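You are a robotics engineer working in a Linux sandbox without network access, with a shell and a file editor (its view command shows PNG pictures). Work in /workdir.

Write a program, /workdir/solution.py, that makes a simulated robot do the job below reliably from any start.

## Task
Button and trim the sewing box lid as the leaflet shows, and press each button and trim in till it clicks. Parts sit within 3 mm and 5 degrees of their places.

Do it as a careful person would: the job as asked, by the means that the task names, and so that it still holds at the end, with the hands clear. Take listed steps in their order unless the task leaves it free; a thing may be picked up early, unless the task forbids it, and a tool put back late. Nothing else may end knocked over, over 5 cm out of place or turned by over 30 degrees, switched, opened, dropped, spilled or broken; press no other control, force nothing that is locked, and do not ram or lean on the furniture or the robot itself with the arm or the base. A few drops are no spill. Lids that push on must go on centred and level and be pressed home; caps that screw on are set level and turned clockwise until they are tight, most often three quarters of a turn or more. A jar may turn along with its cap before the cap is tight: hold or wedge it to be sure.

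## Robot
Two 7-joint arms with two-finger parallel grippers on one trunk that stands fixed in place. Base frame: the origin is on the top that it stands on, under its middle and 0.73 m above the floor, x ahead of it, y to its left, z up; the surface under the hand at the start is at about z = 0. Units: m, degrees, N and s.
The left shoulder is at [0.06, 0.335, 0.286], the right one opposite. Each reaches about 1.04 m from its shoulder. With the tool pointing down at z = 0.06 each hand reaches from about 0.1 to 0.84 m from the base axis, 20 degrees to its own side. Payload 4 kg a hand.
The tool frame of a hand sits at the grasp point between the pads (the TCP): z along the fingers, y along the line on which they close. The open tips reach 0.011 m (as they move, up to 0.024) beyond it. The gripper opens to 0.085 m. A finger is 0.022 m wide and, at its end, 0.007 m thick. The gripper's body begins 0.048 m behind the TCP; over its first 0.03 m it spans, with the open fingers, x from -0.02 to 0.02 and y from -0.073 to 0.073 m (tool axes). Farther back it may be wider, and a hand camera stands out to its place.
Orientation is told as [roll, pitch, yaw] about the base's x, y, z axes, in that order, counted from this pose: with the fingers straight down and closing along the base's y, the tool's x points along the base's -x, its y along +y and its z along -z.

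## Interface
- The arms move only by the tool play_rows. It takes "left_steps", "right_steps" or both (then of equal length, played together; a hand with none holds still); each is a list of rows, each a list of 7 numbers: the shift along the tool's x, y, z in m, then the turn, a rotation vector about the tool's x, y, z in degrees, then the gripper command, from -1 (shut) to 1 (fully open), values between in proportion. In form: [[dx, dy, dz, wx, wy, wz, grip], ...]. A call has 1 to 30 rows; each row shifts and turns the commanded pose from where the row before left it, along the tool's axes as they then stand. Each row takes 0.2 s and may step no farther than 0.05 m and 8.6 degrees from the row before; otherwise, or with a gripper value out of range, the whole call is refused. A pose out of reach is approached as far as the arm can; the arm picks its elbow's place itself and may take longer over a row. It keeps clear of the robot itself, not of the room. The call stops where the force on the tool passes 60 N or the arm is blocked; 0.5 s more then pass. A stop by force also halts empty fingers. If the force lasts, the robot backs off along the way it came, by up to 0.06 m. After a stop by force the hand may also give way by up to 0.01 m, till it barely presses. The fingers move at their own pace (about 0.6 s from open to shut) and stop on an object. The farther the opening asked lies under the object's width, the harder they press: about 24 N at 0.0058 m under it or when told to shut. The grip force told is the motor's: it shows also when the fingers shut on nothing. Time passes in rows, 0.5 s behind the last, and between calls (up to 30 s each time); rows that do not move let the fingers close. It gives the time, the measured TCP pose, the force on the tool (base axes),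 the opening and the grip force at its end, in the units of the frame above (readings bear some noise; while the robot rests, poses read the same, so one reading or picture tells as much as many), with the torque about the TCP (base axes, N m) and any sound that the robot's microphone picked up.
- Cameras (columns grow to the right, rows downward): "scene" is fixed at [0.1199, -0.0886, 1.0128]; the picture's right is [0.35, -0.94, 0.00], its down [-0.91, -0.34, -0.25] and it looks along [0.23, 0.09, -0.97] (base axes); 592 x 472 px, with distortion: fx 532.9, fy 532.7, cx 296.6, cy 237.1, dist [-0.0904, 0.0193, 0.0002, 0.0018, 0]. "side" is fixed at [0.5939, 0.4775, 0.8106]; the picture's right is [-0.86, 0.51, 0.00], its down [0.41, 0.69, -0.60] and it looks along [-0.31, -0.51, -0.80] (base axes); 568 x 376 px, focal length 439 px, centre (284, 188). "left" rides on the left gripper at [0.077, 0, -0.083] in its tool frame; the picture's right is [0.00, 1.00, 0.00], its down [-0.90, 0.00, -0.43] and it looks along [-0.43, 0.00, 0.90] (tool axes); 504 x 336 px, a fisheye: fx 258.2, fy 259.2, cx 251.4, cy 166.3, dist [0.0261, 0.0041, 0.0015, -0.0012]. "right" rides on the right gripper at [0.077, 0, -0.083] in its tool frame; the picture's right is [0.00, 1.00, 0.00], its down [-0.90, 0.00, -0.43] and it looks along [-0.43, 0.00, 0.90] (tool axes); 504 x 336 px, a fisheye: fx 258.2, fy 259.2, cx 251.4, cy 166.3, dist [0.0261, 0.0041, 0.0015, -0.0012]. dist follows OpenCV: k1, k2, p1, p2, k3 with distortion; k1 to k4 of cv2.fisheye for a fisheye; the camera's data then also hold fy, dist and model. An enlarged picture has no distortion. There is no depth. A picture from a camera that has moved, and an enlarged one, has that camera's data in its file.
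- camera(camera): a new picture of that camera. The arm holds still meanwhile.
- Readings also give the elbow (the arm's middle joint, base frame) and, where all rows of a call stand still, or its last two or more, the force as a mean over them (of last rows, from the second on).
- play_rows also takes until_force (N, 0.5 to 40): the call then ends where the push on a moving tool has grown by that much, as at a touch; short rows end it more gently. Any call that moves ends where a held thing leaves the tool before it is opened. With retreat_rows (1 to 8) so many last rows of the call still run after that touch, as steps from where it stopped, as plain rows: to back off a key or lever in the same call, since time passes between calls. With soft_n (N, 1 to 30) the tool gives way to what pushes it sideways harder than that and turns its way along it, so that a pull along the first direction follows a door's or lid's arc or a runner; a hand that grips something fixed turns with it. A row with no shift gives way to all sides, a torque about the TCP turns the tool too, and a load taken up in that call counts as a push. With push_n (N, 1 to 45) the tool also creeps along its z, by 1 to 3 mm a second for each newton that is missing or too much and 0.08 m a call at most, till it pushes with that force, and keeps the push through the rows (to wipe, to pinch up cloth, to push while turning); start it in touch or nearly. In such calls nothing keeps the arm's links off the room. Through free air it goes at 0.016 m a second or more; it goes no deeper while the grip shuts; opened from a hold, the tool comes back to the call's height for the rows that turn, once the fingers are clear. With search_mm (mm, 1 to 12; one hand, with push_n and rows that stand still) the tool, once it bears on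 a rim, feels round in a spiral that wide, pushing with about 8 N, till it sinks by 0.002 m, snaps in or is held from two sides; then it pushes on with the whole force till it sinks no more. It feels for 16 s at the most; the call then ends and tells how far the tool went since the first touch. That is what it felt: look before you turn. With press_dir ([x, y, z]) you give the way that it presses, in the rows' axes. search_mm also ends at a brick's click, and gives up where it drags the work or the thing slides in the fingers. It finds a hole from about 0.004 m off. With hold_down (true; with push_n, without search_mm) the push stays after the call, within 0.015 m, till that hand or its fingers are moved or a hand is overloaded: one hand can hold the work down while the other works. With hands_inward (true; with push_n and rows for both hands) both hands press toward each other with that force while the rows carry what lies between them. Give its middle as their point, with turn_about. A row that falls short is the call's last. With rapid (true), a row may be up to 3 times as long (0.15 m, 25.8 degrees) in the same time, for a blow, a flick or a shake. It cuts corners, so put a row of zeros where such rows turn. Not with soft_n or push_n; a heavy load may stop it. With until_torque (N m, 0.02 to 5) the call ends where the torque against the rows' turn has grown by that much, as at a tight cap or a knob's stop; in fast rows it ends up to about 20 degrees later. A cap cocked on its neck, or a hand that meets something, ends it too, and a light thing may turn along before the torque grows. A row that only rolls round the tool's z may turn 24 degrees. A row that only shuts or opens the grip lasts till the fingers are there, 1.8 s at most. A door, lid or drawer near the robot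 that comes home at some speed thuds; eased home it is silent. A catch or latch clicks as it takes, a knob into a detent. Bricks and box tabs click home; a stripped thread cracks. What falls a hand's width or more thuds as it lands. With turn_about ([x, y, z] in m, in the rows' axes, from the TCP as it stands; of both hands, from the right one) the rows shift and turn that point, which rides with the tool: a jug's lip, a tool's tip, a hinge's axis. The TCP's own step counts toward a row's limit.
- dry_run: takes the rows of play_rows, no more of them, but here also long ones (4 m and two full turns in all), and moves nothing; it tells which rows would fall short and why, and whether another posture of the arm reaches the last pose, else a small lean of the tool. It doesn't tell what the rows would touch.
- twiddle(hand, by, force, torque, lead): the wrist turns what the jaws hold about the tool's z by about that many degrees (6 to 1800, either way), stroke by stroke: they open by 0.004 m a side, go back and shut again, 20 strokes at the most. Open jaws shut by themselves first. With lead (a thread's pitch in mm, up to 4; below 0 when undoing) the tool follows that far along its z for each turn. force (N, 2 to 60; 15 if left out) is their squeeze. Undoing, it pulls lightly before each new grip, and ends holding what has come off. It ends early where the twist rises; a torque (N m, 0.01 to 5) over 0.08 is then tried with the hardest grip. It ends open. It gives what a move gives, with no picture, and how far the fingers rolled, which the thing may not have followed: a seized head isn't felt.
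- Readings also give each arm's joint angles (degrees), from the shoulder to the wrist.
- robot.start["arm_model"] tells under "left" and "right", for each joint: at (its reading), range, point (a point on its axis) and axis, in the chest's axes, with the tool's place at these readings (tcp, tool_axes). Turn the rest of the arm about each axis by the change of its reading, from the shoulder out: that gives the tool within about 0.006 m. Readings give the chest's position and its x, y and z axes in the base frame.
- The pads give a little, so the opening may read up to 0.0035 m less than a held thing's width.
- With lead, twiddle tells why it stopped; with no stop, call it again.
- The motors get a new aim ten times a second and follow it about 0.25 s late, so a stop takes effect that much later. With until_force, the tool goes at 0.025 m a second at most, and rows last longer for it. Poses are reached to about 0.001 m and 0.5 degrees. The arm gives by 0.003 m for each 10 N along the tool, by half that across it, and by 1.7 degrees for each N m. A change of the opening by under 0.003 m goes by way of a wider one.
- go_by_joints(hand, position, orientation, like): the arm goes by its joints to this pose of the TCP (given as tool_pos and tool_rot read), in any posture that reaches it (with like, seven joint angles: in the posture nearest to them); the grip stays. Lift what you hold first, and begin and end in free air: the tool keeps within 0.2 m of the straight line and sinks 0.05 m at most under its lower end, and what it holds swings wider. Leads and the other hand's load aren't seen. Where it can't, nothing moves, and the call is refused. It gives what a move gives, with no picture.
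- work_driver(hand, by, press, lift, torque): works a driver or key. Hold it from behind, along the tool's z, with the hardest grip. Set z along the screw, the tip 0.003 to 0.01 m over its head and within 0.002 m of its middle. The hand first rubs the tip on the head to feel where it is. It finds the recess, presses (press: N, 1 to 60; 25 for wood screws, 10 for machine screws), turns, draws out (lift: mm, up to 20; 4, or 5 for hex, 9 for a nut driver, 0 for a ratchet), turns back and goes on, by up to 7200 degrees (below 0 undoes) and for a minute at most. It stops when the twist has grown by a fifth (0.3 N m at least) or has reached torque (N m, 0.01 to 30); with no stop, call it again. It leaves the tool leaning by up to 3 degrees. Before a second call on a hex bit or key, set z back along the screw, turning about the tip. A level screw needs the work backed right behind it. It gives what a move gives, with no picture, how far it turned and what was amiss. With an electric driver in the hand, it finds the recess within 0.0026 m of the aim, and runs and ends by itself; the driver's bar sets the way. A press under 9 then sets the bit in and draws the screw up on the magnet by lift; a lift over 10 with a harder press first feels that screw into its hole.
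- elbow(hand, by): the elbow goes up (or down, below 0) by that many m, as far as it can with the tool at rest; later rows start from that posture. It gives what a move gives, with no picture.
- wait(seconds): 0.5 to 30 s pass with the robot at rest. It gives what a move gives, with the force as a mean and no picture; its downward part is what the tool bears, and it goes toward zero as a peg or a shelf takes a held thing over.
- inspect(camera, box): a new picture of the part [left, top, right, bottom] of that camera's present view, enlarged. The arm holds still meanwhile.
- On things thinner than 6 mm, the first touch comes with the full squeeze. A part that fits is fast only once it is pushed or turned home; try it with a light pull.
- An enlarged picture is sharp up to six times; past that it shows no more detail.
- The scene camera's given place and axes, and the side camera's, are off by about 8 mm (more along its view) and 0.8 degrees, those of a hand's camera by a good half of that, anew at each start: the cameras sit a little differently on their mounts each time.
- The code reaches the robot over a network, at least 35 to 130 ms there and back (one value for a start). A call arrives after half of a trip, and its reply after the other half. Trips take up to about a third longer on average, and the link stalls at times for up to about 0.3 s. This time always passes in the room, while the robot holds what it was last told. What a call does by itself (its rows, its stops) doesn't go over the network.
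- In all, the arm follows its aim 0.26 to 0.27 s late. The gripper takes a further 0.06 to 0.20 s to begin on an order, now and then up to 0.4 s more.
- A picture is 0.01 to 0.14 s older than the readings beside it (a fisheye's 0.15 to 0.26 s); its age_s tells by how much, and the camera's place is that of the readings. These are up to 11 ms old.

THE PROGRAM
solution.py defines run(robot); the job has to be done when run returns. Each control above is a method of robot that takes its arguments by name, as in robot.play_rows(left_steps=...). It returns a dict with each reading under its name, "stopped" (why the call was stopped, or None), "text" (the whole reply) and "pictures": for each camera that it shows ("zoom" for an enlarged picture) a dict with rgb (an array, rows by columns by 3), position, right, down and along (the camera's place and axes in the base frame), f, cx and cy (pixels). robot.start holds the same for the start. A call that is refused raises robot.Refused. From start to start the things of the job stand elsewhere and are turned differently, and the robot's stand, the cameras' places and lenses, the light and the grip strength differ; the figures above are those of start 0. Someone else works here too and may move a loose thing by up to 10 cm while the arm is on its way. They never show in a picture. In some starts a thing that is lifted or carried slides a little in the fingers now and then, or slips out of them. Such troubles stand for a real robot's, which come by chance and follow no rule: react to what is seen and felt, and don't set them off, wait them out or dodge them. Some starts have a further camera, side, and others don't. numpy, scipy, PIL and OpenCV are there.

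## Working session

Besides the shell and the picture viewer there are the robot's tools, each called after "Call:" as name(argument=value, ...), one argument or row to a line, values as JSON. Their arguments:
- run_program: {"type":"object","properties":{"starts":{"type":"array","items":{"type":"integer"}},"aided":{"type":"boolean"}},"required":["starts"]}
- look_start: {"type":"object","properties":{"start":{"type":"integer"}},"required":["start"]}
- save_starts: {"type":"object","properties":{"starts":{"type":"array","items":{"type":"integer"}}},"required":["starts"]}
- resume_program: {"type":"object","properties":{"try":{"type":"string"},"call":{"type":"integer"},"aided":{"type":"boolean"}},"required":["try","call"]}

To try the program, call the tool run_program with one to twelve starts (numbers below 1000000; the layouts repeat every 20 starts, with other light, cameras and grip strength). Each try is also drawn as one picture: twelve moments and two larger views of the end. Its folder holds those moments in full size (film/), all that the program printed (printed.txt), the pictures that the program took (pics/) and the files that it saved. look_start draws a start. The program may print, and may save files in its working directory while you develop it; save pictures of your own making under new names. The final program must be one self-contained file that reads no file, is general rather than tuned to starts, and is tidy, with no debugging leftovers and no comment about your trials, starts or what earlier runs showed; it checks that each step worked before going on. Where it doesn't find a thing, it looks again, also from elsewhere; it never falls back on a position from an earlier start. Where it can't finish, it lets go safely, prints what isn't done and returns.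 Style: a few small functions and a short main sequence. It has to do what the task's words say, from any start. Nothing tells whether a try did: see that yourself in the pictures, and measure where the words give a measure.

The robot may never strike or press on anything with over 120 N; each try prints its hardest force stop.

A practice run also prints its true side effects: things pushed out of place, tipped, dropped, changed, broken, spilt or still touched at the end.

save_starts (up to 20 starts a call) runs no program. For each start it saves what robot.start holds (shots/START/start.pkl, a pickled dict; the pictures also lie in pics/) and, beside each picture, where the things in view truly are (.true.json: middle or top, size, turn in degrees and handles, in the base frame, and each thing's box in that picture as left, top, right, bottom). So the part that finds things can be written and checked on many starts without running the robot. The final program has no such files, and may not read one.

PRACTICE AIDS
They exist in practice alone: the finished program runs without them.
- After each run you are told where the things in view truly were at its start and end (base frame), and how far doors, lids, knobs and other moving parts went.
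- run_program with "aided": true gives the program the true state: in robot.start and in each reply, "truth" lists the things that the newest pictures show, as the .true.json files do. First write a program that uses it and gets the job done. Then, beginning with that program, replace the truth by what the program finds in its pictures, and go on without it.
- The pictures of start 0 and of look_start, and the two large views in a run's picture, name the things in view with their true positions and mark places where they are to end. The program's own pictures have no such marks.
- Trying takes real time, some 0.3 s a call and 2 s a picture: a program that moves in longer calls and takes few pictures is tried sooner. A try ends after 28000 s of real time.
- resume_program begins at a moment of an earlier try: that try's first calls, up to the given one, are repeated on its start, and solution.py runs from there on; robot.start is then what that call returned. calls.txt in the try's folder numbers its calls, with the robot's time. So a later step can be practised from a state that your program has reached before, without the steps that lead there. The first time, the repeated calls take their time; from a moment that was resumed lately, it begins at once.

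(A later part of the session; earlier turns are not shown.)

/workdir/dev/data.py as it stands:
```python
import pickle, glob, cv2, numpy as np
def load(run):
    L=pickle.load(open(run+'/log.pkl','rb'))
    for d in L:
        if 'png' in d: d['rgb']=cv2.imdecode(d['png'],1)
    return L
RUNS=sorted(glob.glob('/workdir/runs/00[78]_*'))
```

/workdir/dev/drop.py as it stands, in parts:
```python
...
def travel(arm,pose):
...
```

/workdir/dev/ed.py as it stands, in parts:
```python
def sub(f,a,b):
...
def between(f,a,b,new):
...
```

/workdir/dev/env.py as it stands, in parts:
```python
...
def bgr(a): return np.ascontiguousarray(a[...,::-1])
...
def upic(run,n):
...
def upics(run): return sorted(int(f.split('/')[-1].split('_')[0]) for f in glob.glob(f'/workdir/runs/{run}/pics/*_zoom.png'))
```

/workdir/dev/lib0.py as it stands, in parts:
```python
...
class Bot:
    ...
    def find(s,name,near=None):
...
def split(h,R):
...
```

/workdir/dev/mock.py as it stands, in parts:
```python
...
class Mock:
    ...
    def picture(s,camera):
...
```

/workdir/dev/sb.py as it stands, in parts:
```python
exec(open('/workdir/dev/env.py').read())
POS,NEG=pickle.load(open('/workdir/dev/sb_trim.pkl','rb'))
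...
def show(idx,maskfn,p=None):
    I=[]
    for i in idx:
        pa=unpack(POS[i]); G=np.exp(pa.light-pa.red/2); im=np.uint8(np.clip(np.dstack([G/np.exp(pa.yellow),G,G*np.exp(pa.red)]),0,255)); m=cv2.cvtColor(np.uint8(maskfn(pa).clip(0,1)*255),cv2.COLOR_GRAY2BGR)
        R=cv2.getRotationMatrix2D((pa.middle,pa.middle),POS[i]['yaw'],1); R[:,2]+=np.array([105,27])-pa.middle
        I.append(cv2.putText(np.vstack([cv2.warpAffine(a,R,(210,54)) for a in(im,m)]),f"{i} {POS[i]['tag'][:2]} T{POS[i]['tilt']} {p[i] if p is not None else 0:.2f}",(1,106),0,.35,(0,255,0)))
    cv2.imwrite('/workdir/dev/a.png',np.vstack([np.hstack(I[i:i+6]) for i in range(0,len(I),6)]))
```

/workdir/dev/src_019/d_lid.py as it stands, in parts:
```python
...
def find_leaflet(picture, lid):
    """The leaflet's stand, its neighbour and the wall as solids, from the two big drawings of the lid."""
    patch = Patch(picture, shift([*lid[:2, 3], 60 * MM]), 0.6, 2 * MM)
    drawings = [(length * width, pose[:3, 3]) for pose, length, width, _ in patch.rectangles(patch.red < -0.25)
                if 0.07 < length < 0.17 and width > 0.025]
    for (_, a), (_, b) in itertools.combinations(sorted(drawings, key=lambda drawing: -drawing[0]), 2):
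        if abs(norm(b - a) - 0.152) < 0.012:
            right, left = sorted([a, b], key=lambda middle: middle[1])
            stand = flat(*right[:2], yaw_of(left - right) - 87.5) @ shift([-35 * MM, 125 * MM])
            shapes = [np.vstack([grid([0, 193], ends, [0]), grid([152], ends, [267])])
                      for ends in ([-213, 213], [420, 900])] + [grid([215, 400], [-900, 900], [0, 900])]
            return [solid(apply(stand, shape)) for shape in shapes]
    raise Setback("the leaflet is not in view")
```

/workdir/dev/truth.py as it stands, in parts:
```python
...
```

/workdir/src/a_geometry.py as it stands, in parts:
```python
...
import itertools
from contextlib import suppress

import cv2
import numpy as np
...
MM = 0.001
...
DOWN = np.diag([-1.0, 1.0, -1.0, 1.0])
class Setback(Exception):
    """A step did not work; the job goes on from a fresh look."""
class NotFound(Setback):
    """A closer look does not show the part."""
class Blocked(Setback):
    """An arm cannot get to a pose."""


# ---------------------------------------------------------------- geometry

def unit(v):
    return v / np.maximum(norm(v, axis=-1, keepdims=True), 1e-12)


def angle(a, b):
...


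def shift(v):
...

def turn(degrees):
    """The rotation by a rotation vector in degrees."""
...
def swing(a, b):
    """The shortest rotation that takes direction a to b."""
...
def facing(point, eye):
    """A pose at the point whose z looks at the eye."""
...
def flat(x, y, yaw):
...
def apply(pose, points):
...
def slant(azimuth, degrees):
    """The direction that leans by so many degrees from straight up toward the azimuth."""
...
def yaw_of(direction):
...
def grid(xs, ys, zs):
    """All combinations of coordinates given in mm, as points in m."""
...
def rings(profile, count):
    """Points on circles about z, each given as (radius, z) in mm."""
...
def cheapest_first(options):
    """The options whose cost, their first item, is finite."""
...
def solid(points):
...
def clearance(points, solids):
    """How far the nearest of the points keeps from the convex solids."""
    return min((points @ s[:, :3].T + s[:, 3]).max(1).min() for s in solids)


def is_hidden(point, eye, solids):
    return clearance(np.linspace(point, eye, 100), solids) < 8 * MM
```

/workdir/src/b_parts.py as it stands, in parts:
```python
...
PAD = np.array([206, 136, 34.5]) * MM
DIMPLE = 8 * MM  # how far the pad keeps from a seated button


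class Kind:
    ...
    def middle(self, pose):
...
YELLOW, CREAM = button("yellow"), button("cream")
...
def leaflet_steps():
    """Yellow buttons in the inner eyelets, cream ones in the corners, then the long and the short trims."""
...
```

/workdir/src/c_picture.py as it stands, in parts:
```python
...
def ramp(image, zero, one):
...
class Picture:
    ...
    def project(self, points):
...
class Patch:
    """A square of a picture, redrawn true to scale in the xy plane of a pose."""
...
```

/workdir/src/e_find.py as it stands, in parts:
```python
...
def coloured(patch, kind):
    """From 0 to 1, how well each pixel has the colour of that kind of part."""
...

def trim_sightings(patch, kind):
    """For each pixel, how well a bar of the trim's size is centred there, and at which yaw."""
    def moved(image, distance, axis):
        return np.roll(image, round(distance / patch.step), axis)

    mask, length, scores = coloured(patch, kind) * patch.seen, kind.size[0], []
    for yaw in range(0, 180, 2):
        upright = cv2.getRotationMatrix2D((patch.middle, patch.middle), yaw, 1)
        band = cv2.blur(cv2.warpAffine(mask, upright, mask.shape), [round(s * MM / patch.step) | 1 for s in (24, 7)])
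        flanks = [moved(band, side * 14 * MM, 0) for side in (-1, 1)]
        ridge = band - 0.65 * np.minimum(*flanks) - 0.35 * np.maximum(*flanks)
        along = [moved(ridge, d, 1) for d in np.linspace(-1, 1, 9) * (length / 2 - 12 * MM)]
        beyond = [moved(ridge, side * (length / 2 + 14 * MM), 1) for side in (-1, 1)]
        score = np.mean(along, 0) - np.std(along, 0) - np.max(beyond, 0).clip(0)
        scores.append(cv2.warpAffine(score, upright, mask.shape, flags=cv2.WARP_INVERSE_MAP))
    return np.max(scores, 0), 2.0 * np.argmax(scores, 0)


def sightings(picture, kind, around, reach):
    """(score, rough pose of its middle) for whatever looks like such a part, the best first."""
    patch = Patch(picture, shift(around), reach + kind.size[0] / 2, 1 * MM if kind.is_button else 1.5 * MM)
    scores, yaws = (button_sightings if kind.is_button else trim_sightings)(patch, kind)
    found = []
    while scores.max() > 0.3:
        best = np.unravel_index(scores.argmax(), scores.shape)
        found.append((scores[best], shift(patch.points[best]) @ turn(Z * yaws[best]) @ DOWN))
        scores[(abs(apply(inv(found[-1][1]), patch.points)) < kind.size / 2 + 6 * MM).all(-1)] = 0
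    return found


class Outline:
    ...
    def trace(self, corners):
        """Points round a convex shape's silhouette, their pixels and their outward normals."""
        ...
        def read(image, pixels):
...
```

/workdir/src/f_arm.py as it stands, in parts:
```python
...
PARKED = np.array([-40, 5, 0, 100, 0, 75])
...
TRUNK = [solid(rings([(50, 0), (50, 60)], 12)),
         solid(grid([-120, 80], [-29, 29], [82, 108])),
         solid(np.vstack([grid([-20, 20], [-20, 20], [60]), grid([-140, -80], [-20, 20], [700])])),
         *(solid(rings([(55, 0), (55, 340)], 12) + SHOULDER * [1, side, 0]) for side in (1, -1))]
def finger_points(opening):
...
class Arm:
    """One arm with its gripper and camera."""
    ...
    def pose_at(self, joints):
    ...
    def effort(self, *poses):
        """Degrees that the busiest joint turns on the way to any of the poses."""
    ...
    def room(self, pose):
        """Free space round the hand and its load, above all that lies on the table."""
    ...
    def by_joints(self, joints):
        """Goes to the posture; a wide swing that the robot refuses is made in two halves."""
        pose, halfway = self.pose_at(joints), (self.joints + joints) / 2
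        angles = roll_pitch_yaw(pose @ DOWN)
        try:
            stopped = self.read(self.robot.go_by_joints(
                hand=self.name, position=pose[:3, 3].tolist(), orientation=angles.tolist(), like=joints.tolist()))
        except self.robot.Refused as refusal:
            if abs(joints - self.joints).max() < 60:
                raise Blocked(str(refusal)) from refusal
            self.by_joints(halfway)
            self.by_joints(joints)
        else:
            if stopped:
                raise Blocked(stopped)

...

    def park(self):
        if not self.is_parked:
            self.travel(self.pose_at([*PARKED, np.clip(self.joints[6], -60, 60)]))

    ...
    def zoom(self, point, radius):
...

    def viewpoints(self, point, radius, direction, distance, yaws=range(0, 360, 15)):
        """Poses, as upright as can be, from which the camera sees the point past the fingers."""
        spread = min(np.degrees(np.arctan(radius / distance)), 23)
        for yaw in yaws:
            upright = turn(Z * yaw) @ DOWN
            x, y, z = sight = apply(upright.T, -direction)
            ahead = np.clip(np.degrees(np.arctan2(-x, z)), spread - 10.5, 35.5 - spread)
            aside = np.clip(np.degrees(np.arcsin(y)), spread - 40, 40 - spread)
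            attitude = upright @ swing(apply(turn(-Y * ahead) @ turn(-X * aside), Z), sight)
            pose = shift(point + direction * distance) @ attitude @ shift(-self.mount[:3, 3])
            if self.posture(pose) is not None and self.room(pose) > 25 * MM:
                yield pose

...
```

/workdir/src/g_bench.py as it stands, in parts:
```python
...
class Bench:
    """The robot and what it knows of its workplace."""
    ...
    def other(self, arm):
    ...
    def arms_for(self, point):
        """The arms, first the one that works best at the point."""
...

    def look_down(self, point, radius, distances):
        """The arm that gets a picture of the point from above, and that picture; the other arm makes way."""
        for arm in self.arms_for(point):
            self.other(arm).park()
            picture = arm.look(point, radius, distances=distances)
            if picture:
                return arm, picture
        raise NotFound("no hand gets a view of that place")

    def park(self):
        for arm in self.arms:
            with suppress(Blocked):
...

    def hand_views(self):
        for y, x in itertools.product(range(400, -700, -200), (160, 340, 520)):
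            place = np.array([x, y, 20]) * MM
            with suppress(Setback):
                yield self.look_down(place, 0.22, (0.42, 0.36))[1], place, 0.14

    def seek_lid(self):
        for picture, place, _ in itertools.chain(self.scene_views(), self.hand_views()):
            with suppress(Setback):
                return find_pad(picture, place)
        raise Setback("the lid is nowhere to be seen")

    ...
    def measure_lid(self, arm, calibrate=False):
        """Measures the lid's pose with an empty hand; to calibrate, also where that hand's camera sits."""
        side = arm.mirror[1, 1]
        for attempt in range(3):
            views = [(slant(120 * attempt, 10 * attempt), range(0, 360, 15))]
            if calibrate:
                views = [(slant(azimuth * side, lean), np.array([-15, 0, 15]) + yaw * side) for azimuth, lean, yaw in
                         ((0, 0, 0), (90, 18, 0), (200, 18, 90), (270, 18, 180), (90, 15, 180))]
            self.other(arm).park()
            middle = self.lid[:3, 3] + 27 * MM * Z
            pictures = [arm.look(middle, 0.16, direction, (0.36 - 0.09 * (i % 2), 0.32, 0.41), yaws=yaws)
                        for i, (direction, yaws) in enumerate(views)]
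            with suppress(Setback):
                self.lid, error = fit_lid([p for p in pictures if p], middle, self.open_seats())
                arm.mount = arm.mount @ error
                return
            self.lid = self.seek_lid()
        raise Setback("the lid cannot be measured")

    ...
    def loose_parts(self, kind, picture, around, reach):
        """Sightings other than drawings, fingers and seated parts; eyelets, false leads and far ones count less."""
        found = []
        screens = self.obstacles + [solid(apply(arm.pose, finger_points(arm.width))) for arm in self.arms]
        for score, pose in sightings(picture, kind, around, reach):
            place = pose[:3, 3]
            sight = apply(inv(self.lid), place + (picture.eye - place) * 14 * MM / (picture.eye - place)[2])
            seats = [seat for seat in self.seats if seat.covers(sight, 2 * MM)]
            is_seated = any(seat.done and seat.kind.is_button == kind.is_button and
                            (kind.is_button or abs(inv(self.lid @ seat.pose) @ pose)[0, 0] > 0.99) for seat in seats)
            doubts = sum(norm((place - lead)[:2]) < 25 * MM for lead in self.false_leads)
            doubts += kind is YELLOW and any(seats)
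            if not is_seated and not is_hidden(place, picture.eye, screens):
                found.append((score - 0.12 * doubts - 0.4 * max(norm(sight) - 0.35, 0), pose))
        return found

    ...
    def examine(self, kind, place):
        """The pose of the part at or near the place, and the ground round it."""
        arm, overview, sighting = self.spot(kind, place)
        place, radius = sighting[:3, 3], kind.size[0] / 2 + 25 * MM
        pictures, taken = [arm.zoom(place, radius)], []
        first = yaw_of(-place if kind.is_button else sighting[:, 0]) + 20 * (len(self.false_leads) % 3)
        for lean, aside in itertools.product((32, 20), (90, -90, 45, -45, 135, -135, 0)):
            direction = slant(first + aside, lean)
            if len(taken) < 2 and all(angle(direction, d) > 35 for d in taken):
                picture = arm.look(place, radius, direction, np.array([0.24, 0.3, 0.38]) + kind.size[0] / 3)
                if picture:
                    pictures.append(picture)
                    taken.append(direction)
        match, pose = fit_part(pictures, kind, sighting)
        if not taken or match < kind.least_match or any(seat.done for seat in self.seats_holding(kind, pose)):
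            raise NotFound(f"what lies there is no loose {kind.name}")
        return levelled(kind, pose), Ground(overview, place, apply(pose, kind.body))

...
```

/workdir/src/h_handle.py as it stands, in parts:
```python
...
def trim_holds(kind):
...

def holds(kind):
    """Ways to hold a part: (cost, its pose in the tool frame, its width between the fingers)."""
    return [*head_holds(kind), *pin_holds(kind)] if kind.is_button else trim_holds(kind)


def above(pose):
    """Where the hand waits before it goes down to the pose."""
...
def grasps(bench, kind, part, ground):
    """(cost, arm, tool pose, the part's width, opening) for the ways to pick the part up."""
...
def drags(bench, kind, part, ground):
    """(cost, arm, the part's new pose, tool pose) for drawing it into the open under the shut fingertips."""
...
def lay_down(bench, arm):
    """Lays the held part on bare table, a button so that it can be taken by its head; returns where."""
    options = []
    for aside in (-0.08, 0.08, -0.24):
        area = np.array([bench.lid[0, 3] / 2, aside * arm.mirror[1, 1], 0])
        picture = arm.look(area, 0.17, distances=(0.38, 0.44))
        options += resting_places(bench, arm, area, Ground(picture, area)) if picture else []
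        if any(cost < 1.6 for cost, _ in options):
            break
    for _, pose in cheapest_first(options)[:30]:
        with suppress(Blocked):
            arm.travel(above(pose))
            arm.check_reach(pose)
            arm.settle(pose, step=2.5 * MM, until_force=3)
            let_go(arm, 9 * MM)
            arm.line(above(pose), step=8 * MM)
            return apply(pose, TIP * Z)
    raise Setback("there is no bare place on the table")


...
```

```bash
cd /workdir; python3 - <<'E'
exec(open('dev/ed.py').read())
between(E,'def trim_sightings','def sightings','''def trim_sightings(patch, kind):
    """For each pixel, how well a bar or a row of nails of the trim's size is centred there, and at which yaw."""
    def moved(image, distance, axis):
        return np.roll(image, round(distance / patch.step), axis)

    mask, length, scores = coloured(patch, kind) * patch.seen, kind.size[0], []
    window = [round(side / patch.step) | 1 for side in (7 * MM, 2 * NAIL_PITCH)]
    rhythm = np.exp(2j * np.pi * np.arange(len(mask), dtype=np.float32) * patch.step / NAIL_PITCH)
    for yaw in range(0, 180, 2):
        upright = cv2.getRotationMatrix2D((patch.middle, patch.middle), yaw, 1)
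        band, gold = (cv2.warpAffine(image, upright, mask.shape) for image in (mask, patch.yellow / 2 - patch.red))
        band, nails = (abs(ndimage.uniform_filter(image, window)) for image in (band, gold * rhythm))
        flanks = [moved(band, side * 14 * MM, 0) for side in (-1, 1)]
        ridge = band - 0.65 * np.minimum(*flanks) - 0.35 * np.maximum(*flanks)
        ridge += np.minimum(0.45 * ramp(nails, 0.01, 0.04), 2 * band)
        along = [moved(ridge, d, 1) for d in np.linspace(-1, 1, 9) * (length / 2 - 12 * MM)]
        beyond = [moved(ridge, side * (length / 2 + 14 * MM), 1) for side in (-1, 1)]
        score = np.mean(along, 0) - np.std(along, 0) - np.max(beyond, 0).clip(0)
        scores.append(cv2.warpAffine(score, upright, mask.shape, flags=cv2.WARP_INVERSE_MAP))
    return np.max(scores, 0), 2.0 * np.argmax(scores, 0)


''')
sub(B,"DIMPLE = 8 * MM  # how far the pad keeps from a seated button\n","DIMPLE = 8 * MM  # how far the pad keeps from a seated button\nNAIL_PITCH = 11.3 * MM\n")
E
cat dev/ed.py; sed -n 28,52p src/e_find.py | tail -8
cat > /tmp/a.py <<'E'
exec(open('/workdir/dev/env.py').read())
run='024_start111'; c=np.array([.554,.053,.014]); I=[]; eyes=[]
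for n in upics(run):
    p=upic(run,n); q=p.project(c)
    if n>200 and ((q>10)&(q+10<p.rgb.shape[1::-1])).all() and all(norm(p.eye-e)>.05 for e in eyes):
        eyes.append(p.eye); pa=Patch(p,facing(c,p.eye),.05,.5*MM)
        S=sightings(p,YELLOW,np.array([.554,.053,.02]),.02)
        I.append(cv2.putText(bgr(cv2.remap(p.rgb,np.float32(p.project(pa.points)),None,1)),f'{n} {(p.eye*100).astype(int)} {S[0][0] if S else 0:.2f}',(2,14),0,.45,(0,255,0)))
I+=[I[0]*0]*(-len(I)%6)
cv2.imwrite('/workdir/dev/a.png',np.vstack([np.hstack(I[i:i+6]) for i in range(0,len(I),6)]))
E
python3 /tmp/a.py
```

```text
def sub(f,a,b):
    s=open(f).read(); assert s.count(a)==1,(f,a,s.count(a))
    open(f,'w').write(s.replace(a,b))
def between(f,a,b,new):
    s=open(f).read(); assert s.count(a)==1,(f,a,s.count(a)); i=s.index(a); j=s.index(b,i+1) if b else len(s)
    open(f,'w').write(s[:i]+new+s[j:])
import glob
A,B,C,D,E,F,G,H,*_,M=sorted(glob.glob('/workdir/src/*.py'))
        beyond = [moved(ridge, side * (length / 2 + 14 * MM), 1) for side in (-1, 1)]
        score = np.mean(along, 0) - np.std(along, 0) - np.max(beyond, 0).clip(0)
        scores.append(cv2.warpAffine(score, upright, mask.shape, flags=cv2.WARP_INVERSE_MAP))
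    return np.max(scores, 0), 2.0 * np.argmax(scores, 0)


def sightings(picture, kind, around, reach):
    """(score, rough pose of its middle) for whatever looks like such a part, the best first."""
```

View /workdir/dev/a.png

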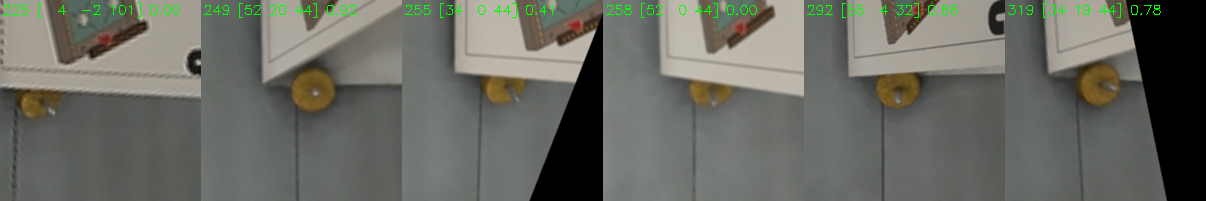

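```bash
cd /workdir; cp -r src dev/src_024; python3 - <<'E'
exec(open('dev/ed.py').read())
sub(A,'''    return clearance(np.linspace(point, eye, 100), solids) < 8 * MM
''','''    sight = np.linspace(point, eye, 100)
    return clearance(sight, solids) < -2 * MM or clearance(sight[12:], solids) < 8 * MM
''')
sub(A,'''    """An arm cannot get to a pose."""
''','''    """An arm cannot get to a pose."""


class Bumped(Setback):
    """An arm met something on its way through the air."""
''')
sub(D,'''"""The leaflet's stand, its neighbour and the wall as solids, from the two big drawings of the lid."""''','''"""The leaflet's stand, its neighbour, the wall and the sill as solids, from the two big drawings of the lid."""''')
between(D,"            shapes = [np.vstack","    raise Setback(\"the leaflet is not",'''            wedges = [np.vstack([grid([0, 193], ends, [0]), grid([152], ends, [267])])
                      for ends in ([-213, 213], [420, 900])]
            wall, sill = grid([215, 400], [-900, 900], [0, 900]), grid([150, 400], [-900, 900], [160, 215])
            return [solid(apply(stand, shape)) for shape in (*wedges, wall, sill)]
''')
sub(F,"                raise Blocked(stopped)","                raise Bumped(stopped)")
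between(G,"    def look_down","    def park",'''    def look_down(self, point, radius, distances):
        """The arm that gets a picture of the point from as straight above as can be, and that picture."""
        directions = [Z] + [slant(azimuth, lean) for lean in (18, 35) for azimuth in range(0, 360, 45)]
        for direction, arm in itertools.product(directions, self.arms_for(point)):
            if arm.viewpoints(point, radius, direction, distances):
                self.other(arm).park()
                if picture := arm.look(point, radius, direction, distances):
                    return arm, picture
        raise NotFound("no hand gets a view of that place")

''')
between(G,"    def hand_views","    def seek_lid",'''    def hand_views(self):
        for y, x in itertools.product(range(400, -700, -200), (120, 335, 550)):
            place = np.array([x, y, 20]) * MM
            with suppress(NotFound, Blocked):
                yield self.look_down(place + 0.1 * Z, 0.18, (0.32, 0.26))[1], place, 0.19

''')
between(F,"    def viewpoints",None,'''    def viewpoints(self, point, radius, direction, distances, yaws=range(0, 360, 15)):
        """For each distance a few poses, as upright as can be, from which the camera sees past the fingers."""
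        def viewpoint(distance, yaw):
            spread, upright = min(np.degrees(np.arctan(radius / distance)), 23), turn(Z * yaw) @ DOWN
            x, y, z = sight = apply(upright.T, -direction)
            ahead = np.clip(np.degrees(np.arctan2(-x, z)), spread - 10.5, 35.5 - spread)
            aside = np.clip(np.degrees(np.arcsin(y)), spread - 40, 40 - spread)
            attitude = upright @ swing(apply(turn(-Y * ahead) @ turn(-X * aside), Z), sight)
            return shift(point + direction * distance) @ attitude @ shift(-self.mount[:3, 3])

        found = []
        for distance in distances:
            if not is_hidden(point, point + direction * distance, self.obstacles):
                poses = cheapest_first((self.effort(pose), pose) for pose in (viewpoint(distance, yaw) for yaw in yaws))
                found += [pose for _, pose in poses if self.room(pose) > 25 * MM][:3]
        return found

    def look(self, point, radius, *where):
        """A picture of the point from one of its viewpoints, or None if the arm can't get there."""
        for pose in self.viewpoints(point, radius, *where):
            with suppress(Blocked):
                self.travel(pose)
                return self.zoom(point, radius)
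        return None


''')
sub(G,"(0.36 - 0.09 * (i % 2), 0.32, 0.41), yaws=yaws)","(0.36 - 0.09 * (i % 2), 0.32, 0.41), yaws)")
sub(H,"arm.look(area, 0.17, distances=(0.38, 0.44))","arm.look(area, 0.17, Z, (0.38, 0.44))")
sub(G,"            if len(taken) < 2 and all(angle(direction, d) > 35 for d in taken):\n","            is_new = angle(direction, overview.eye - place) > 15 and all(angle(direction, d) > 35 for d in taken)\n            if is_new and len(taken) < 2:\n")
sub(G,"score - 0.12 * doubts - 0.4 * max(norm(sight) - 0.35, 0)","score * 0.78 ** doubts - 0.4 * max(norm(sight) - 0.35, 0)")
E
grep -n "\.look(" src/*.py; cat dev/mock.py; cat dev/drop.py
```

```text
src/g_bench.py:32:                if picture := arm.look(point, radius, direction, distances):
src/g_bench.py:62:            picture = arm.look(self.lid[:3, 3] + [0.2, aside, 0.06], 0.25, slant(180, lean), (0.45, 0.52))
src/g_bench.py:96:            pictures = [arm.look(middle, 0.16, direction, (0.36 - 0.09 * (i % 2), 0.32, 0.41), yaws)
src/g_bench.py:170:                picture = arm.look(place, radius, direction, np.array([0.24, 0.3, 0.38]) + kind.size[0] / 3)
src/h_handle.py:206:        picture = arm.look(area, 0.17, Z, (0.38, 0.44))
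# kinematic mock with stubbed vision: python3 dev/mock.py [seeds]  (runs /workdir/solution.py)
import sys, os, pickle, glob, io, contextlib, time
D='/tmp/mock/'+''.join(sys.argv[1:2]); os.makedirs(D,exist_ok=True); os.chdir(D)
SRC=open('/workdir/solution.py').read(); cut=SRC.find('# ---- development'); cut=len(SRC) if cut<0 else cut
OBST=[d for d in pickle.load(open('/workdir/runs/010_start1/log.pkl','rb')) if 'obstacles' in d][-1]['obstacles'][5:]
OBST0=list(OBST)
exec(compile(SRC[:cut],'solution.py','exec'))
MOUNT=shift([.077,0,-.083]); MOUNT[:3,:3]=np.column_stack([[0,1,0],unit(np.array([-.9,0,-.43])),unit(np.array([-.43,0,.9]))])
class Mock:
    class Refused(Exception): pass
    def __init__(s,seed):
        s.rng=rng=np.random.default_rng(seed); s.t=0; s.heard=None
        s.lid=flat(rng.uniform(.335,.38),rng.uniform(-.185,-.06),rng.uniform(85,95)); s.seats=sum(leaflet_steps(),[])
        s.pose={'left':shift([.43,.15,.3])@turn(Z*40.)@DOWN,'right':shift([.45,-.29,.27])@turn(-Z*40.)@DOWN}; s.w={'left':.085,'right':.085}; s.held={}
        s.kin={}
        for n in s.pose: s.kin[n]=a=Arm.__new__(Arm); a.mirror=np.diag([1.,1. if n=='left' else -1.,1,1])
        s.q={n:s.kin[n].posture(s.pose[n]) for n in s.pose}; s.parts=[]
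        for i,k in enumerate([YELLOW]*4+[CREAM]*4):
            p=flat(.13+.08*(i%2),-.2+.1*(i//2),rng.uniform(0,360))@DOWN@turn(Y*float(rng.choice([0,0,0,58,90,180])))
            s.parts.append([k,s.ground(k,p),False])
        s.parts[0][1]=s.lid@s.seats[0].pose if seed%2 else s.parts[0][1]
        for i,k in enumerate([LONG,SHORT]*2):
            s.parts.append([k,s.ground(k,flat(.36,s.lid[1,3]-.17-.04*i,rng.uniform(-5,5))@DOWN@turn(X*float(rng.choice([0,0,90,180])))),False])
        if seed>=100:
            sys.path.insert(0,'/workdir/dev'); import truth as TR; T=TR.things(seed-100); s.parts=[]
            t=[t for t in T if 'box lid' in t['name']][0]; s.lid=flat(*t['centre'][:2],t['yaw']%180)
            leaf=[t for t in T if 'lid leaflet' in t['name']]; y=leaf[0]['centre'][1] if leaf else s.lid[1,3]-.02
            OBST[:]=[np.c_[o[:,:3],o[:,3]-o[:,1]*(y+.194)+o[:,0]*.005] for o in OBST0]
            for t in T:
                k={'yellow covered button':YELLOW,'cream covered button':CREAM,'long nailhead trim':LONG,'short nailhead trim':SHORT}.get(t['name'])
                if k: s.parts.append([k,shift(t['centre'])@(turn(X*float(t['tilt'])) if k.is_button else turn(Z*(t['yaw']+90.*(k is SHORT)))@turn(X*180.*(t['tilt']>90)))@DOWN,False])
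        s.start=s.reply()
    def ground(s,k,p):
        e=apply(p,np.vstack([k.extremes,np.linspace(k.tips[0],k.tips[-1],9)]))
        return shift(Z*(lid_heights(s.seats,apply(inv(s.lid),e),0)-e[:,2]).max())@p
    def reply(s,stopped=None):
        s.t+=1; r=dict(stopped=stopped,text='every row is in reach',time_s=s.t,heard=s.heard,pictures={}); s.heard=None
        for n,p in s.pose.items():
            r.update({n+'_tool_pos':p[:3,3].tolist(),n+'_tool_rot':roll_pitch_yaw(p@DOWN).tolist(),n+'_joint angles':list(s.q[n]),n+'_ft_force':[0,0,0],n+'_gripper_width':s.w[n],n+'_finger_force':0})
        return r
    def move(s,n,p):
        s.pose[n]=p; q=s.kin[n].posture(p)
        if q is not None: s.q[n]=q
        if n in s.held: s.held[n][0][1]=p@s.held[n][1]
    def wait(s,seconds): return s.reply()
    def dry_run(s,**k): return s.reply()
    def go_by_joints(s,hand,position,orientation,like):
        p=shift(position); p[:3,:3]=Rotation.from_euler('xyz',orientation,degrees=True).as_matrix(); s.move(hand,p@DOWN); return s.reply()
    def play_rows(s,until_force=None,**k):
        import json; json.dumps(k)
        n='left' if 'left_steps' in k else 'right'; rows=k[n+'_steps']; assert 0<len(rows)<=30
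        for r in rows:
            assert norm(r[:3])<=.05 and norm(r[3:6])<=8.6 and -1<=r[6]<=1,r
            s.move(n,s.pose[n]@shift(r[:3])@turn(np.array(r[3:6],float))); w=(r[6]+1)*.0425; tip=apply(s.pose[n],TIP*Z)
            if n in s.held and w>s.w[n]:
                part=s.held.pop(n)[0]
                if not s.held:
                    near=[q for q in s.seats if norm((s.lid@q.pose-part[1])[:3,3])<.012]
                    part[1]=s.lid@near[0].pose if near else s.ground(*part[:2])
            if n not in s.held:
                for part in s.parts if w==0 and s.w[n]>0 else ():
                    e=apply(inv(s.pose[n])@part[1],np.vstack([np.linspace(a,b,25) for a in part[0].extremes[::5] for b in part[0].extremes[::3]]+[part[0].tips]) if not part[0].is_button else part[0].extremes)
                    e=e[(abs(e[:,0])<.011)&(e[:,2]<TIP)&(e[:,2]>0)&(abs(e[:,1])<s.w[n]/2)]
                    if len(e):
                        h=inv(s.pose[n])@part[1]; s.held[n]=part,h
                        s.w[n]=(.004 if len(e)==1 else .0212) if part[0].is_button else .014 if abs(h[1,1])>.7 else .01
                if n not in s.held: s.w[n]=w
            for part in s.parts if until_force else ():
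                for q in s.seats:
                    d=(part[1]-s.lid@q.pose)[:3,3]
                    if norm(d[:2])<.003 and d[2]<.0001 and (n in s.held and s.held[n][0] is part or s.w[n]==0 and q.covers(apply(inv(s.lid),tip),0) and tip[2]<q.pose[2,3]+q.kind.size[2]+.0005):
                        if not part[2]: part[2]=True; s.heard='snap'
                        return s.reply('force')
        return s.reply()
    def picture(s,camera):
        p=s.pose[camera]@MOUNT if camera!='scene' else shift([.2,-.09,1.])@DOWN
        return dict(rgb=np.full((336,504,3),128,np.uint8),position=p[:3,3],right=p[:3,0],down=p[:3,1],along=p[:3,2],f=258,cx=252,cy=168)
    def camera(s,camera): return dict(pictures={camera:s.picture(camera)})
    def inspect(s,camera,box): return dict(pictures={'zoom':dict(s.picture(camera),f=150)})
def sightings(picture,kind,around,reach):
    return [(.9,shift([*kind.middle(p)[:2],.02])@turn(Z*yaw_of(p[:,0]))@DOWN) for k,p,done in W.parts if k is kind and not done and abs(p[:2,3]-around[:2]).max()<reach]
def fit_part(pictures,kind,s): return .5,min((p for k,p,_ in W.parts if k is kind),key=lambda p:norm((kind.middle(p)-s[:3,3])[:2]))
def refine(outlines,pose,reaches): return .5,pose
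def find_pad(*a): return W.lid
def fit_lid(*a): return W.lid,np.eye(4)
def find_leaflet(*a): return OBST
def find_holes(picture,lid,seats): return [(h,apply(inv(picture.pose)@W.lid,h)) for q in seats for h in q.holes]
exec(compile('\n'*SRC[:cut].count('\n')+SRC[cut:],'solution.py','exec'))
for seed in map(int,sys.argv[1:] or [1,2]):
    W=Mock(seed); t0=time.time(); out=io.StringIO()
    with contextlib.redirect_stdout(out): run(W)
    print(seed,sum(p[2] for p in W.parts),'seated',W.t,'calls',round(time.time()-t0),'s |',out.getvalue().replace('Looking again: the ','').replace('\n',' ')[-400:])
if os.path.exists('trace.txt'): os.system("grep -B7 Error trace.txt | head -20")


# ---- development: throw in drops
import random
DROPS=random.Random(); P_DROP=0.35
def maybe_drop(arm,goal,p,speed):
    if arm.kind and DROPS.random()<p:
        u=DROPS.uniform(.15,1); U=np.linspace(.05,1,60); Q=apply(inv(BENCH.lid),arm.kind.middle(arm.pose@arm.hold)+np.outer(U,(goal-arm.pose)[:3,3]))
        D=abs((abs(Q[:,:2])-FRAME[:2]/2).max(1)-DROPS.uniform(0,.02))
        if D.min()<.005 and DROPS.random()<.6: u=U[D.argmin()]
        way=(inv(arm.pose)@goal)[:3,3]*u; n=int(norm(way)/speed)+1
        g=2*(arm.width+.005)/.085-1; k=max(n-4,0)
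        arm.robot.play_rows(**{arm.name+'_steps':[[*(way/n).tolist(),0,0,0,-1]]*k+[[*(way/n).tolist(),0,0,0,g]]*(n-k)})
        say('INJECTED DROP SETBACK',arm.kind.name); arm.jaws(0)
_travel,_push=Arm.travel,push_in
def travel(arm,pose):
    if norm((arm.pose-pose)[:3,3])<.45 and min(arm.pose[0,3],pose[0,3])>.17: maybe_drop(arm,pose,P_DROP,.02)
    _travel(arm,pose)
Arm.travel=travel
def push_in(arm,pose):
    maybe_drop(arm,shift(Z*(arm.kind.tips[0,2]+4*MM))@pose,P_DROP/2,.004)
    return _push(arm,pose)
def main(r):
    DROPS.seed(str(r.start['left_tool_pos'])+str(r.start['left_ft_force'])); _run(r)
_step=do_step
def do_step(b,step):
    try: _step(b,step)
    except Setback as e: say('STEP FAILED SETBACK',e); free_hands(b)
```

```bash
cd /workdir; cat > dev/cover.py <<'E'
# offline map of where a stray button can be found / seen / grasped / dragged
exec(open('/workdir/dev/env.py').read())
from multiprocessing import Pool
MOUNT=shift([.077,0,-.083]); MOUNT[:3,:3]=np.column_stack([[0,1,0],unit(np.array([-.9,0,-.43])),unit(np.array([-.43,0,.9]))])
def fake(lidxy=(.356,-.075),leaf=(.53,-.138)):
    b=Bench.__new__(Bench); b.seats=sum(leaflet_steps(),[]); b.lid=flat(*lidxy,90.); b.misses=[]; b.false_leads=[]
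    w=[np.vstack([grid([0,193],e,[0]),grid([152],e,[267])]) for e in([-213,213],[420,900])]+[grid([215,400],[-900,900],[0,900]),grid([150,400],[-900,900],[160,215])]
    b.obstacles=TRUNK+[solid(apply(flat(*leaf,0.),s)) for s in w]; b.arms=[]
    for n in('left','right'):
        a=Arm.__new__(Arm); a.name=n; a.obstacles=b.obstacles; a.mirror=np.diag([1.,1. if n=='left' else -1.,1,1]); a.kind=None; a.width=0; a.mount=MOUNT; a.joints=np.array([*PARKED,0.]); a.pose=a.pose_at(a.joints); b.arms.append(a)
    return b
def by_joints(a,q): a.joints=q; a.pose=a.pose_at(q)
def zoom(a,point,radius):
    p=Picture.__new__(Picture); p.pose=a.pose@a.mount; p.focal=np.array([258,258.]); p.centre=np.array([252,168.]); p.model='fisheye'; p.dist=[.026,.004]; p.arm=(a.pose.copy())
    rim=apply(facing(point,p.eye),rings([(radius/MM,0)],16)); px=np.clip(p.project(rim),0,[504,336]); p.box=px.min(0),px.max(0); return p
Arm.by_joints=by_joints; Arm.zoom=zoom
class G0:
    def risk(s,p): return 0.
def lying(place,lean,az,kind=YELLOW):
    p=flat(*place[:2],az)@DOWN@turn((Y if kind.is_button else X)*float(lean)); p=shift([*(place-kind.middle(p))[:2],0])@p
    return shift(-Z*apply(p,kind.extremes)[:,2].min())@p
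def can(b,opts):
    n=0
    for arm,pose in opts:
        q=arm.joints; arm.width=.028
        try: arm.travel(above(pose)); return True
        except Blocked: n+=1
        finally: by_joints(arm,q); arm.width=0
        if n>30: break
    return False
def views(b,place,kind=YELLOW):
    try: arm,ov=b.look_down(place,.13+kind.size[0]/6,(.3+kind.size[0]/4,.42))
    except NotFound: return 0
    taken=[]
    for lean,aside in itertools.product((32,20),(90,-90,45,-45,135,-135,0,180)[:NAS]):
        d=slant(yaw_of(-place)+aside,lean)
        if angle(d,ov.eye-place)>15 and len(taken)<2 and all(angle(d,e)>35 for e in taken) and arm.look(place,kind.size[0]/2+.025,d,np.array([.24,.3,.38])+kind.size[0]/3): taken.append(d)
    return 1+len(taken)
NAS=8
def cell(xy):
    b=fake(); place=np.array([*xy,20])*MM; rng=np.random.default_rng(abs(int(xy[0]*1000+xy[1])))
    if clearance(place[None]*[1,1,.3],b.obstacles)<6*MM: return [-1]*6
    found=any(abs(place-c).max()<r and ((p.project(place)>p.box[0]+8)&(p.project(place)<p.box[1]-8)).all() and not is_hidden(place,p.eye,b.obstacles+[solid(apply(p.arm,finger_points(0)))]) for p,c,r in SURVEY)
    out=[int(found),views(b,place)]
    for lean in (0,58,90,180):
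        part=lying(place,lean,rng.uniform(0,360))
        out.append(2 if can(b,((o[1],o[2]) for o in grasps(b,YELLOW,part,G0()))) else 1 if can(b,((o[1],o[3]) for o in drags(b,YELLOW,part,G0()))) else 0)
    return out
if __name__=='__main__':
    SURVEY=list(fake().hand_views()); print(len(SURVEY),'views')
    xs=[-40,-10,20,50,70,90,110,130,160,500,520,545,580,620,660,690,715,732]; ys=[-600,-500,-450,-405,-375,-358,-300,-265,-220,-140,-100,-65,-30,0,65,82,100,140,180,220,260,274,335,420,500]
    R=np.array(Pool(2).map(cell,list(itertools.product(xs,ys)),1)).reshape(len(xs),len(ys),6)
    print('     '+''.join(f'{y:>6d}' for y in ys))
    for x,row in zip(xs,R): print(f'{x:4d} '+''.join(('#' if c[0]<0 else ('F'*(1-c[0])+(str(c[1]) if c[1]<3 else '')+('' if min(c[2:])==2 else ''.join('Xd-'[v] for v in c[2:]))) or '.').rjust(6) for c in row))
E
time OMP_NUM_THREADS=1 timeout 570 python3 dev/cover.py
```

```text
18 views
real	9m30.015s
user	0m1.245s
sys	0m0.059s
```

```bash
cd /workdir; pkill -f cover.py; cat > /tmp/a.py <<'E'
__name__='x'
exec(open('/workdir/dev/cover.py').read())
import cProfile,pstats
SURVEY=list(fake().hand_views())
cProfile.run('print(cell((20,-265)),cell((545,82)),cell((160,0)))','/tmp/p'); pstats.Stats('/tmp/p').sort_stats('cumtime').print_stats(14)
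E
OMP_NUM_THREADS=1 python3 /tmp/a.py | cut -c1-150 | grep -v '^$'
```

```text
[1, 3, 2, 0, 0, 2] [1, 3, 2, 0, 0, 0] [1, 3, 2, 2, 2, 2]
Wed Dec 23 00:34:25 2026    /tmp/p
         13376305 function calls (13373942 primitive calls) in 14.374 seconds
   Ordered by: cumulative time
   List reduced from 205 to 14 due to restriction <14>
   ncalls  tottime  percall  cumtime  percall filename:lineno(function)
        1    0.000    0.000   14.374   14.374 {built-in method builtins.exec}
        1    0.000    0.000   14.374   14.374 <string>:1(<module>)
        3    0.001    0.000   14.374    4.791 <string>:40(cell)
       17    0.000    0.000   13.811    0.812 <string>:22(can)
       25    0.267    0.011   10.453    0.418 /workdir/src/h_handle.py:79(grasps)
    18760    0.060    0.000    5.057    0.000 /workdir/src/h_handle.py:47(hazard)
    16609    0.008    0.000    4.508    0.000 /workdir/src/a_geometry.py:131(clearance)
    23308    0.032    0.000    4.500    0.000 {built-in method builtins.min}
   166096    1.122    0.000    4.468    0.000 /workdir/src/a_geometry.py:133(<genexpr>)
       12    0.015    0.001    4.044    0.337 /workdir/src/h_handle.py:36(holds)
   679877    3.657    0.000    3.657    0.000 {method 'reduce' of 'numpy.ufunc' objects}
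   150150    0.051    0.000    3.113    0.000 {method 'max' of 'numpy.ndarray' objects}
    37740    0.583    0.000    2.805    0.000 /workdir/src/h_handle.py:29(pin_holds)
```

```bash
cd /workdir; python3 - <<'E'
exec(open('dev/ed.py').read())
sub(A,"(points @ s[:, :3].T + s[:, 3]).max(1).min()","(s[:, :3] @ points.T + s[:, 3:]).max(0).min()")
sub(A,"from contextlib import suppress\n","from contextlib import suppress\nfrom functools import cache\n")
sub(H,"def holds(kind):","@cache\ndef holds(kind):")
sub(H,"if kind.is_button else trim_holds(kind)","if kind.is_button else [*trim_holds(kind)]")
sub('dev/cover.py',"xs=[-40,-10,20,50,70,90,110,130,160,500,520,545,580,620,660,690,715,732]; ys=[-600,-500,-450,-405,-375,-358,-300,-265,-220,-140,-100,-65,-30,0,65,82,100,140,180,220,260,274,335,420,500]","xs=[-40,0,40,65,90,130,170,505,522,550,620,690,730]; ys=[-600,-500,-420,-362,-300,-260,-200,-140,-90,-62,-30,0,85,110,150,220,270]")
E
time OMP_NUM_THREADS=1 timeout 570 python3 dev/cover.py
```

```text
18 views
       -600  -500  -420  -362  -300  -260  -200  -140   -90   -62   -30     0    85   110   150   220   270
 -40      .  X---  X-XX    F2  -X--     .     .     .     .     .     #     #     .     .     .     .     F
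   0      .     .  -XX-F2XXXX  XXXX     .     .     .     .  --X-     #     #  -dd-     .     .     .  -X--
  40      .     .     .     #     #  -XX-     .     .     .     .     #     #     .     .     .     .  -XX-
  65      .     .     .     #     #  -XX-     .     .     .     .  -X-- F-X--     .     .     .     .  -XXX
  90      .     .  --X-     #     #  -XX-     .     .     .     .     .     .     .     .     .     .  -X--
 130      .     .     .     .     .     .     .     .     .     .     .     .     .     .     .     .  --X-
 170      .     .     .     .  --XX     .     .     .     .     .     .     .     .     .     .     .     .
 505      .     .     .     .     .     .     .     .     .     .     .     .     .     .     .     .     .
 522      .     .     .     .  -XX-  -XX-  -dd-  -d--  -dd-  -d--  -dd-     .     .     .     .     .     .
 550      .     .     .  -XXX     #     #     #     #     #     #     #     #  XX-X     .     .     .  -X-X
 620      .     .     . 2XX-X     #     #     #     #     #     #     #     # 2XXXX     .     .     . 2XXXX
 690  2-X--     2  -X-- 2XXXX     #     #     #     #     #     #     #     # 1XXXX 2XXX- 2--X-  -XX- 2XXXX
 730  2XX-X 2XX-X 2XXXX 1XXXXF0XXXXF0XXXXF0XXXXF0XXXXF0XXXXF0XXXXF0XXXXF0XXXXF1XXXXF2XXXXF2XXXX 2XXXX 1XXXX
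real	2m5.219s
user	4m6.960s
sys	0m0.098s
```

```bash
cd /workdir; cat > /tmp/a.py <<'E'
import glob,re,numpy as np
num=lambda s:np.array([float(v) for v in re.findall(r'-?\d+\.?\d*',s)])
R={'real':[],'inj':[]}
for f in sorted(glob.glob('/workdir/runs/0[1-9]*/trace.txt')):
    L=open(f).read().split('\n')
    for i,l in enumerate(L):
        if 'stop:' in l and re.search('left the|leaves|lost|slip|no longer',l):
            inj=any('INJECTED' in q for q in L[max(i-2,0):i+3])
            pos=num(l[l.rfind('[',0,l.rfind('] F')):l.rfind('] F')])
            nxt=[q for q in L[i:i+25] if 'fit_part' in q][:1]
            if not inj: print(f.split('/')[-2],l[:12],pos,nxt[0][nxt[0].find('fit_part')+9:][:70] if nxt else None)
E
python3 /tmp/a.py | head -50; grep -h "stop:" runs/015*/trace.txt | sed 's/.*stop: //; s/|.*//' | sort | uniq -c
```

```text
      1 (left hand): the held thing left t 
      2 (right hand): the held thing left  
      1 None 
      3 in row 12 (right hand): force as w 
      2 in row 13 (right hand): force as w 
      1 in row 14 (right hand): force as w 
      1 in row 16 (left hand): force as wa 
      3 in row 16 (right hand): force as w 
      1 in row 17 (left hand): force as wa 
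      6 in row 17 (right hand): force as w 
      1 in row 18 (left hand): force as wa 
     41 in row 18 (right hand): force as w 
     11 in row 19 (left hand): force as wa 
     65 in row 19 (right hand): force as w 
      6 in row 2 (right hand): it sank and 
     27 in row 20 (left hand): force as wa 
     34 in row 20 (right hand): force as w 
     19 in row 21 (left hand): force as wa 
      2 in row 21 (right hand): force as w 
      5 in row 22 (left hand): force as wa 
      3 in row 26 (left hand): force as wa 
      1 in row 27 (left hand): force as wa 
      1 in row 30 (left hand): force as wa 
      1 in row 8 (left hand): the held thi 
      1 in row 9 (right hand): force as wa 
      1 in row 9 (right hand): the held th 
```

```bash
cd /workdir; sed -i "s/left the|leaves|lost|slip|no longer/the held th/" /tmp/a.py; python3 /tmp/a.py | cut -c1-140| head -40
```

```text
010_start18 [458 835s]   [ 399.3 -175.2   96.2] short trim n3 match 0.22 [ 355.7 -384.9   15.9] tilt 0.3 err [-0.3  0.
010_start4 [143 238s]   [443.9 171.9 106.4] yellow button n3 match 0.42 [518.6 153.6  13.5] tilt 3.3 err [ 0.6  0.
014_start43 [159 307s]   [ 415.1 -168.7  144.8] yellow button n3 match -0.04 [ 392.2 -171.1   15.5] tilt 17.9 err [ 46
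014_start43 [431 801s]   [552.6  45.7 105.3] cream button n3 match 0.46 [551.7  43.3  13.2] tilt 1.5 err [-0.3  0.3
014_start43 [549 1013s]  [ 364.8 -424.3  104.6] long trim n3 match 0.14 [ 365.8 -424.1   15.9] tilt 2.2 err [-0.2  0.9
014_start50 [216 387s]   [177.1 100.4 153.6] yellow button n3 match 0.50 [188.2  57.3  13.8] tilt 178.8 err [ 0.2 -
014_start52 [195 336s]   [ 355.4 -164.9   94.4] yellow button n3 match 0.44 [ 330.9 -165.9   42.8] tilt 93.7 err [-0.1
014_start53 [437 768s]   [ 379.5 -248.9   91.7] long trim n3 match 0.17 [ 378.3 -249.5   16.5] tilt 1.1 err [ 0.3 -0.5
015_start72 [107 200s]   [429.9 -73.8  99.6] yellow button n3 match 0.51 [528.6  70.8  13.7] tilt 1.0 err [-0.4 -0.
015_start72 [179 328s]   [299.  -31.9  96. ] yellow button n3 match 0.41 [300.9 -31.2  13.8] tilt 178.9 err [-0.1 -
015_start76 [112 205s]   [307.  -30.9  94.9] yellow button n3 match -0.06 [307.5   5.9  23. ] tilt 23.7 err [-42.5 
015_start77 [417 780s]   [ 374.7 -240.7  104.5] long trim n3 match 0.14 [ 375.2 -241.6   16.1] tilt 1.0 err [ 0.2  0.4
015_start77 [487 920s]   [378.7 -37.1  97.1] short trim n3 match 0.14 [ 408.4 -253.6   24.6] tilt 178.3 err [ 0.4  
019_start80 [373 669s]   [ 270.6 -182.   260.7] yellow button n3 match 0.42 [ 233.3 -230.7   11.2] tilt 90.0 err [ 0.3
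019_start93 [373 676s]   [417.7   7.9  94.9] cream button n3 match 0.48 [490.2 -10.8  13. ] tilt 2.5 err [-0.8  0.2
022_start20 [109 191s]   [ 315.  -121.6   94.2] yellow button n3 match 0.45 [ 298.1 -132.9   41.4] tilt 179.2 err [ 0.
022_start20 [1186 1916s] [202.9 173.8 103.8] cream button n3 match 0.43 [201.4 173.4  13.8] tilt 178.6 err [ 0.4  0
022_start20 [1666 2812s] [403.5 -72.2 103.9] long trim n3 match 0.14 [442.8 -76.4   9.7] tilt 173.8 err [-0.2  0.6 
022_start27 [306 545s]   [380.1 209.7  94.9] yellow button n3 match 0.39 [369.1 189.4  13.7] tilt 178.3 err [ 0.1  
022_start35 [655 1260s]  [ 386.6 -239.8  105. ] long trim n3 match 0.11 [ 392.  -216.6    7.2] tilt 97.2 err [-1.   9.
```

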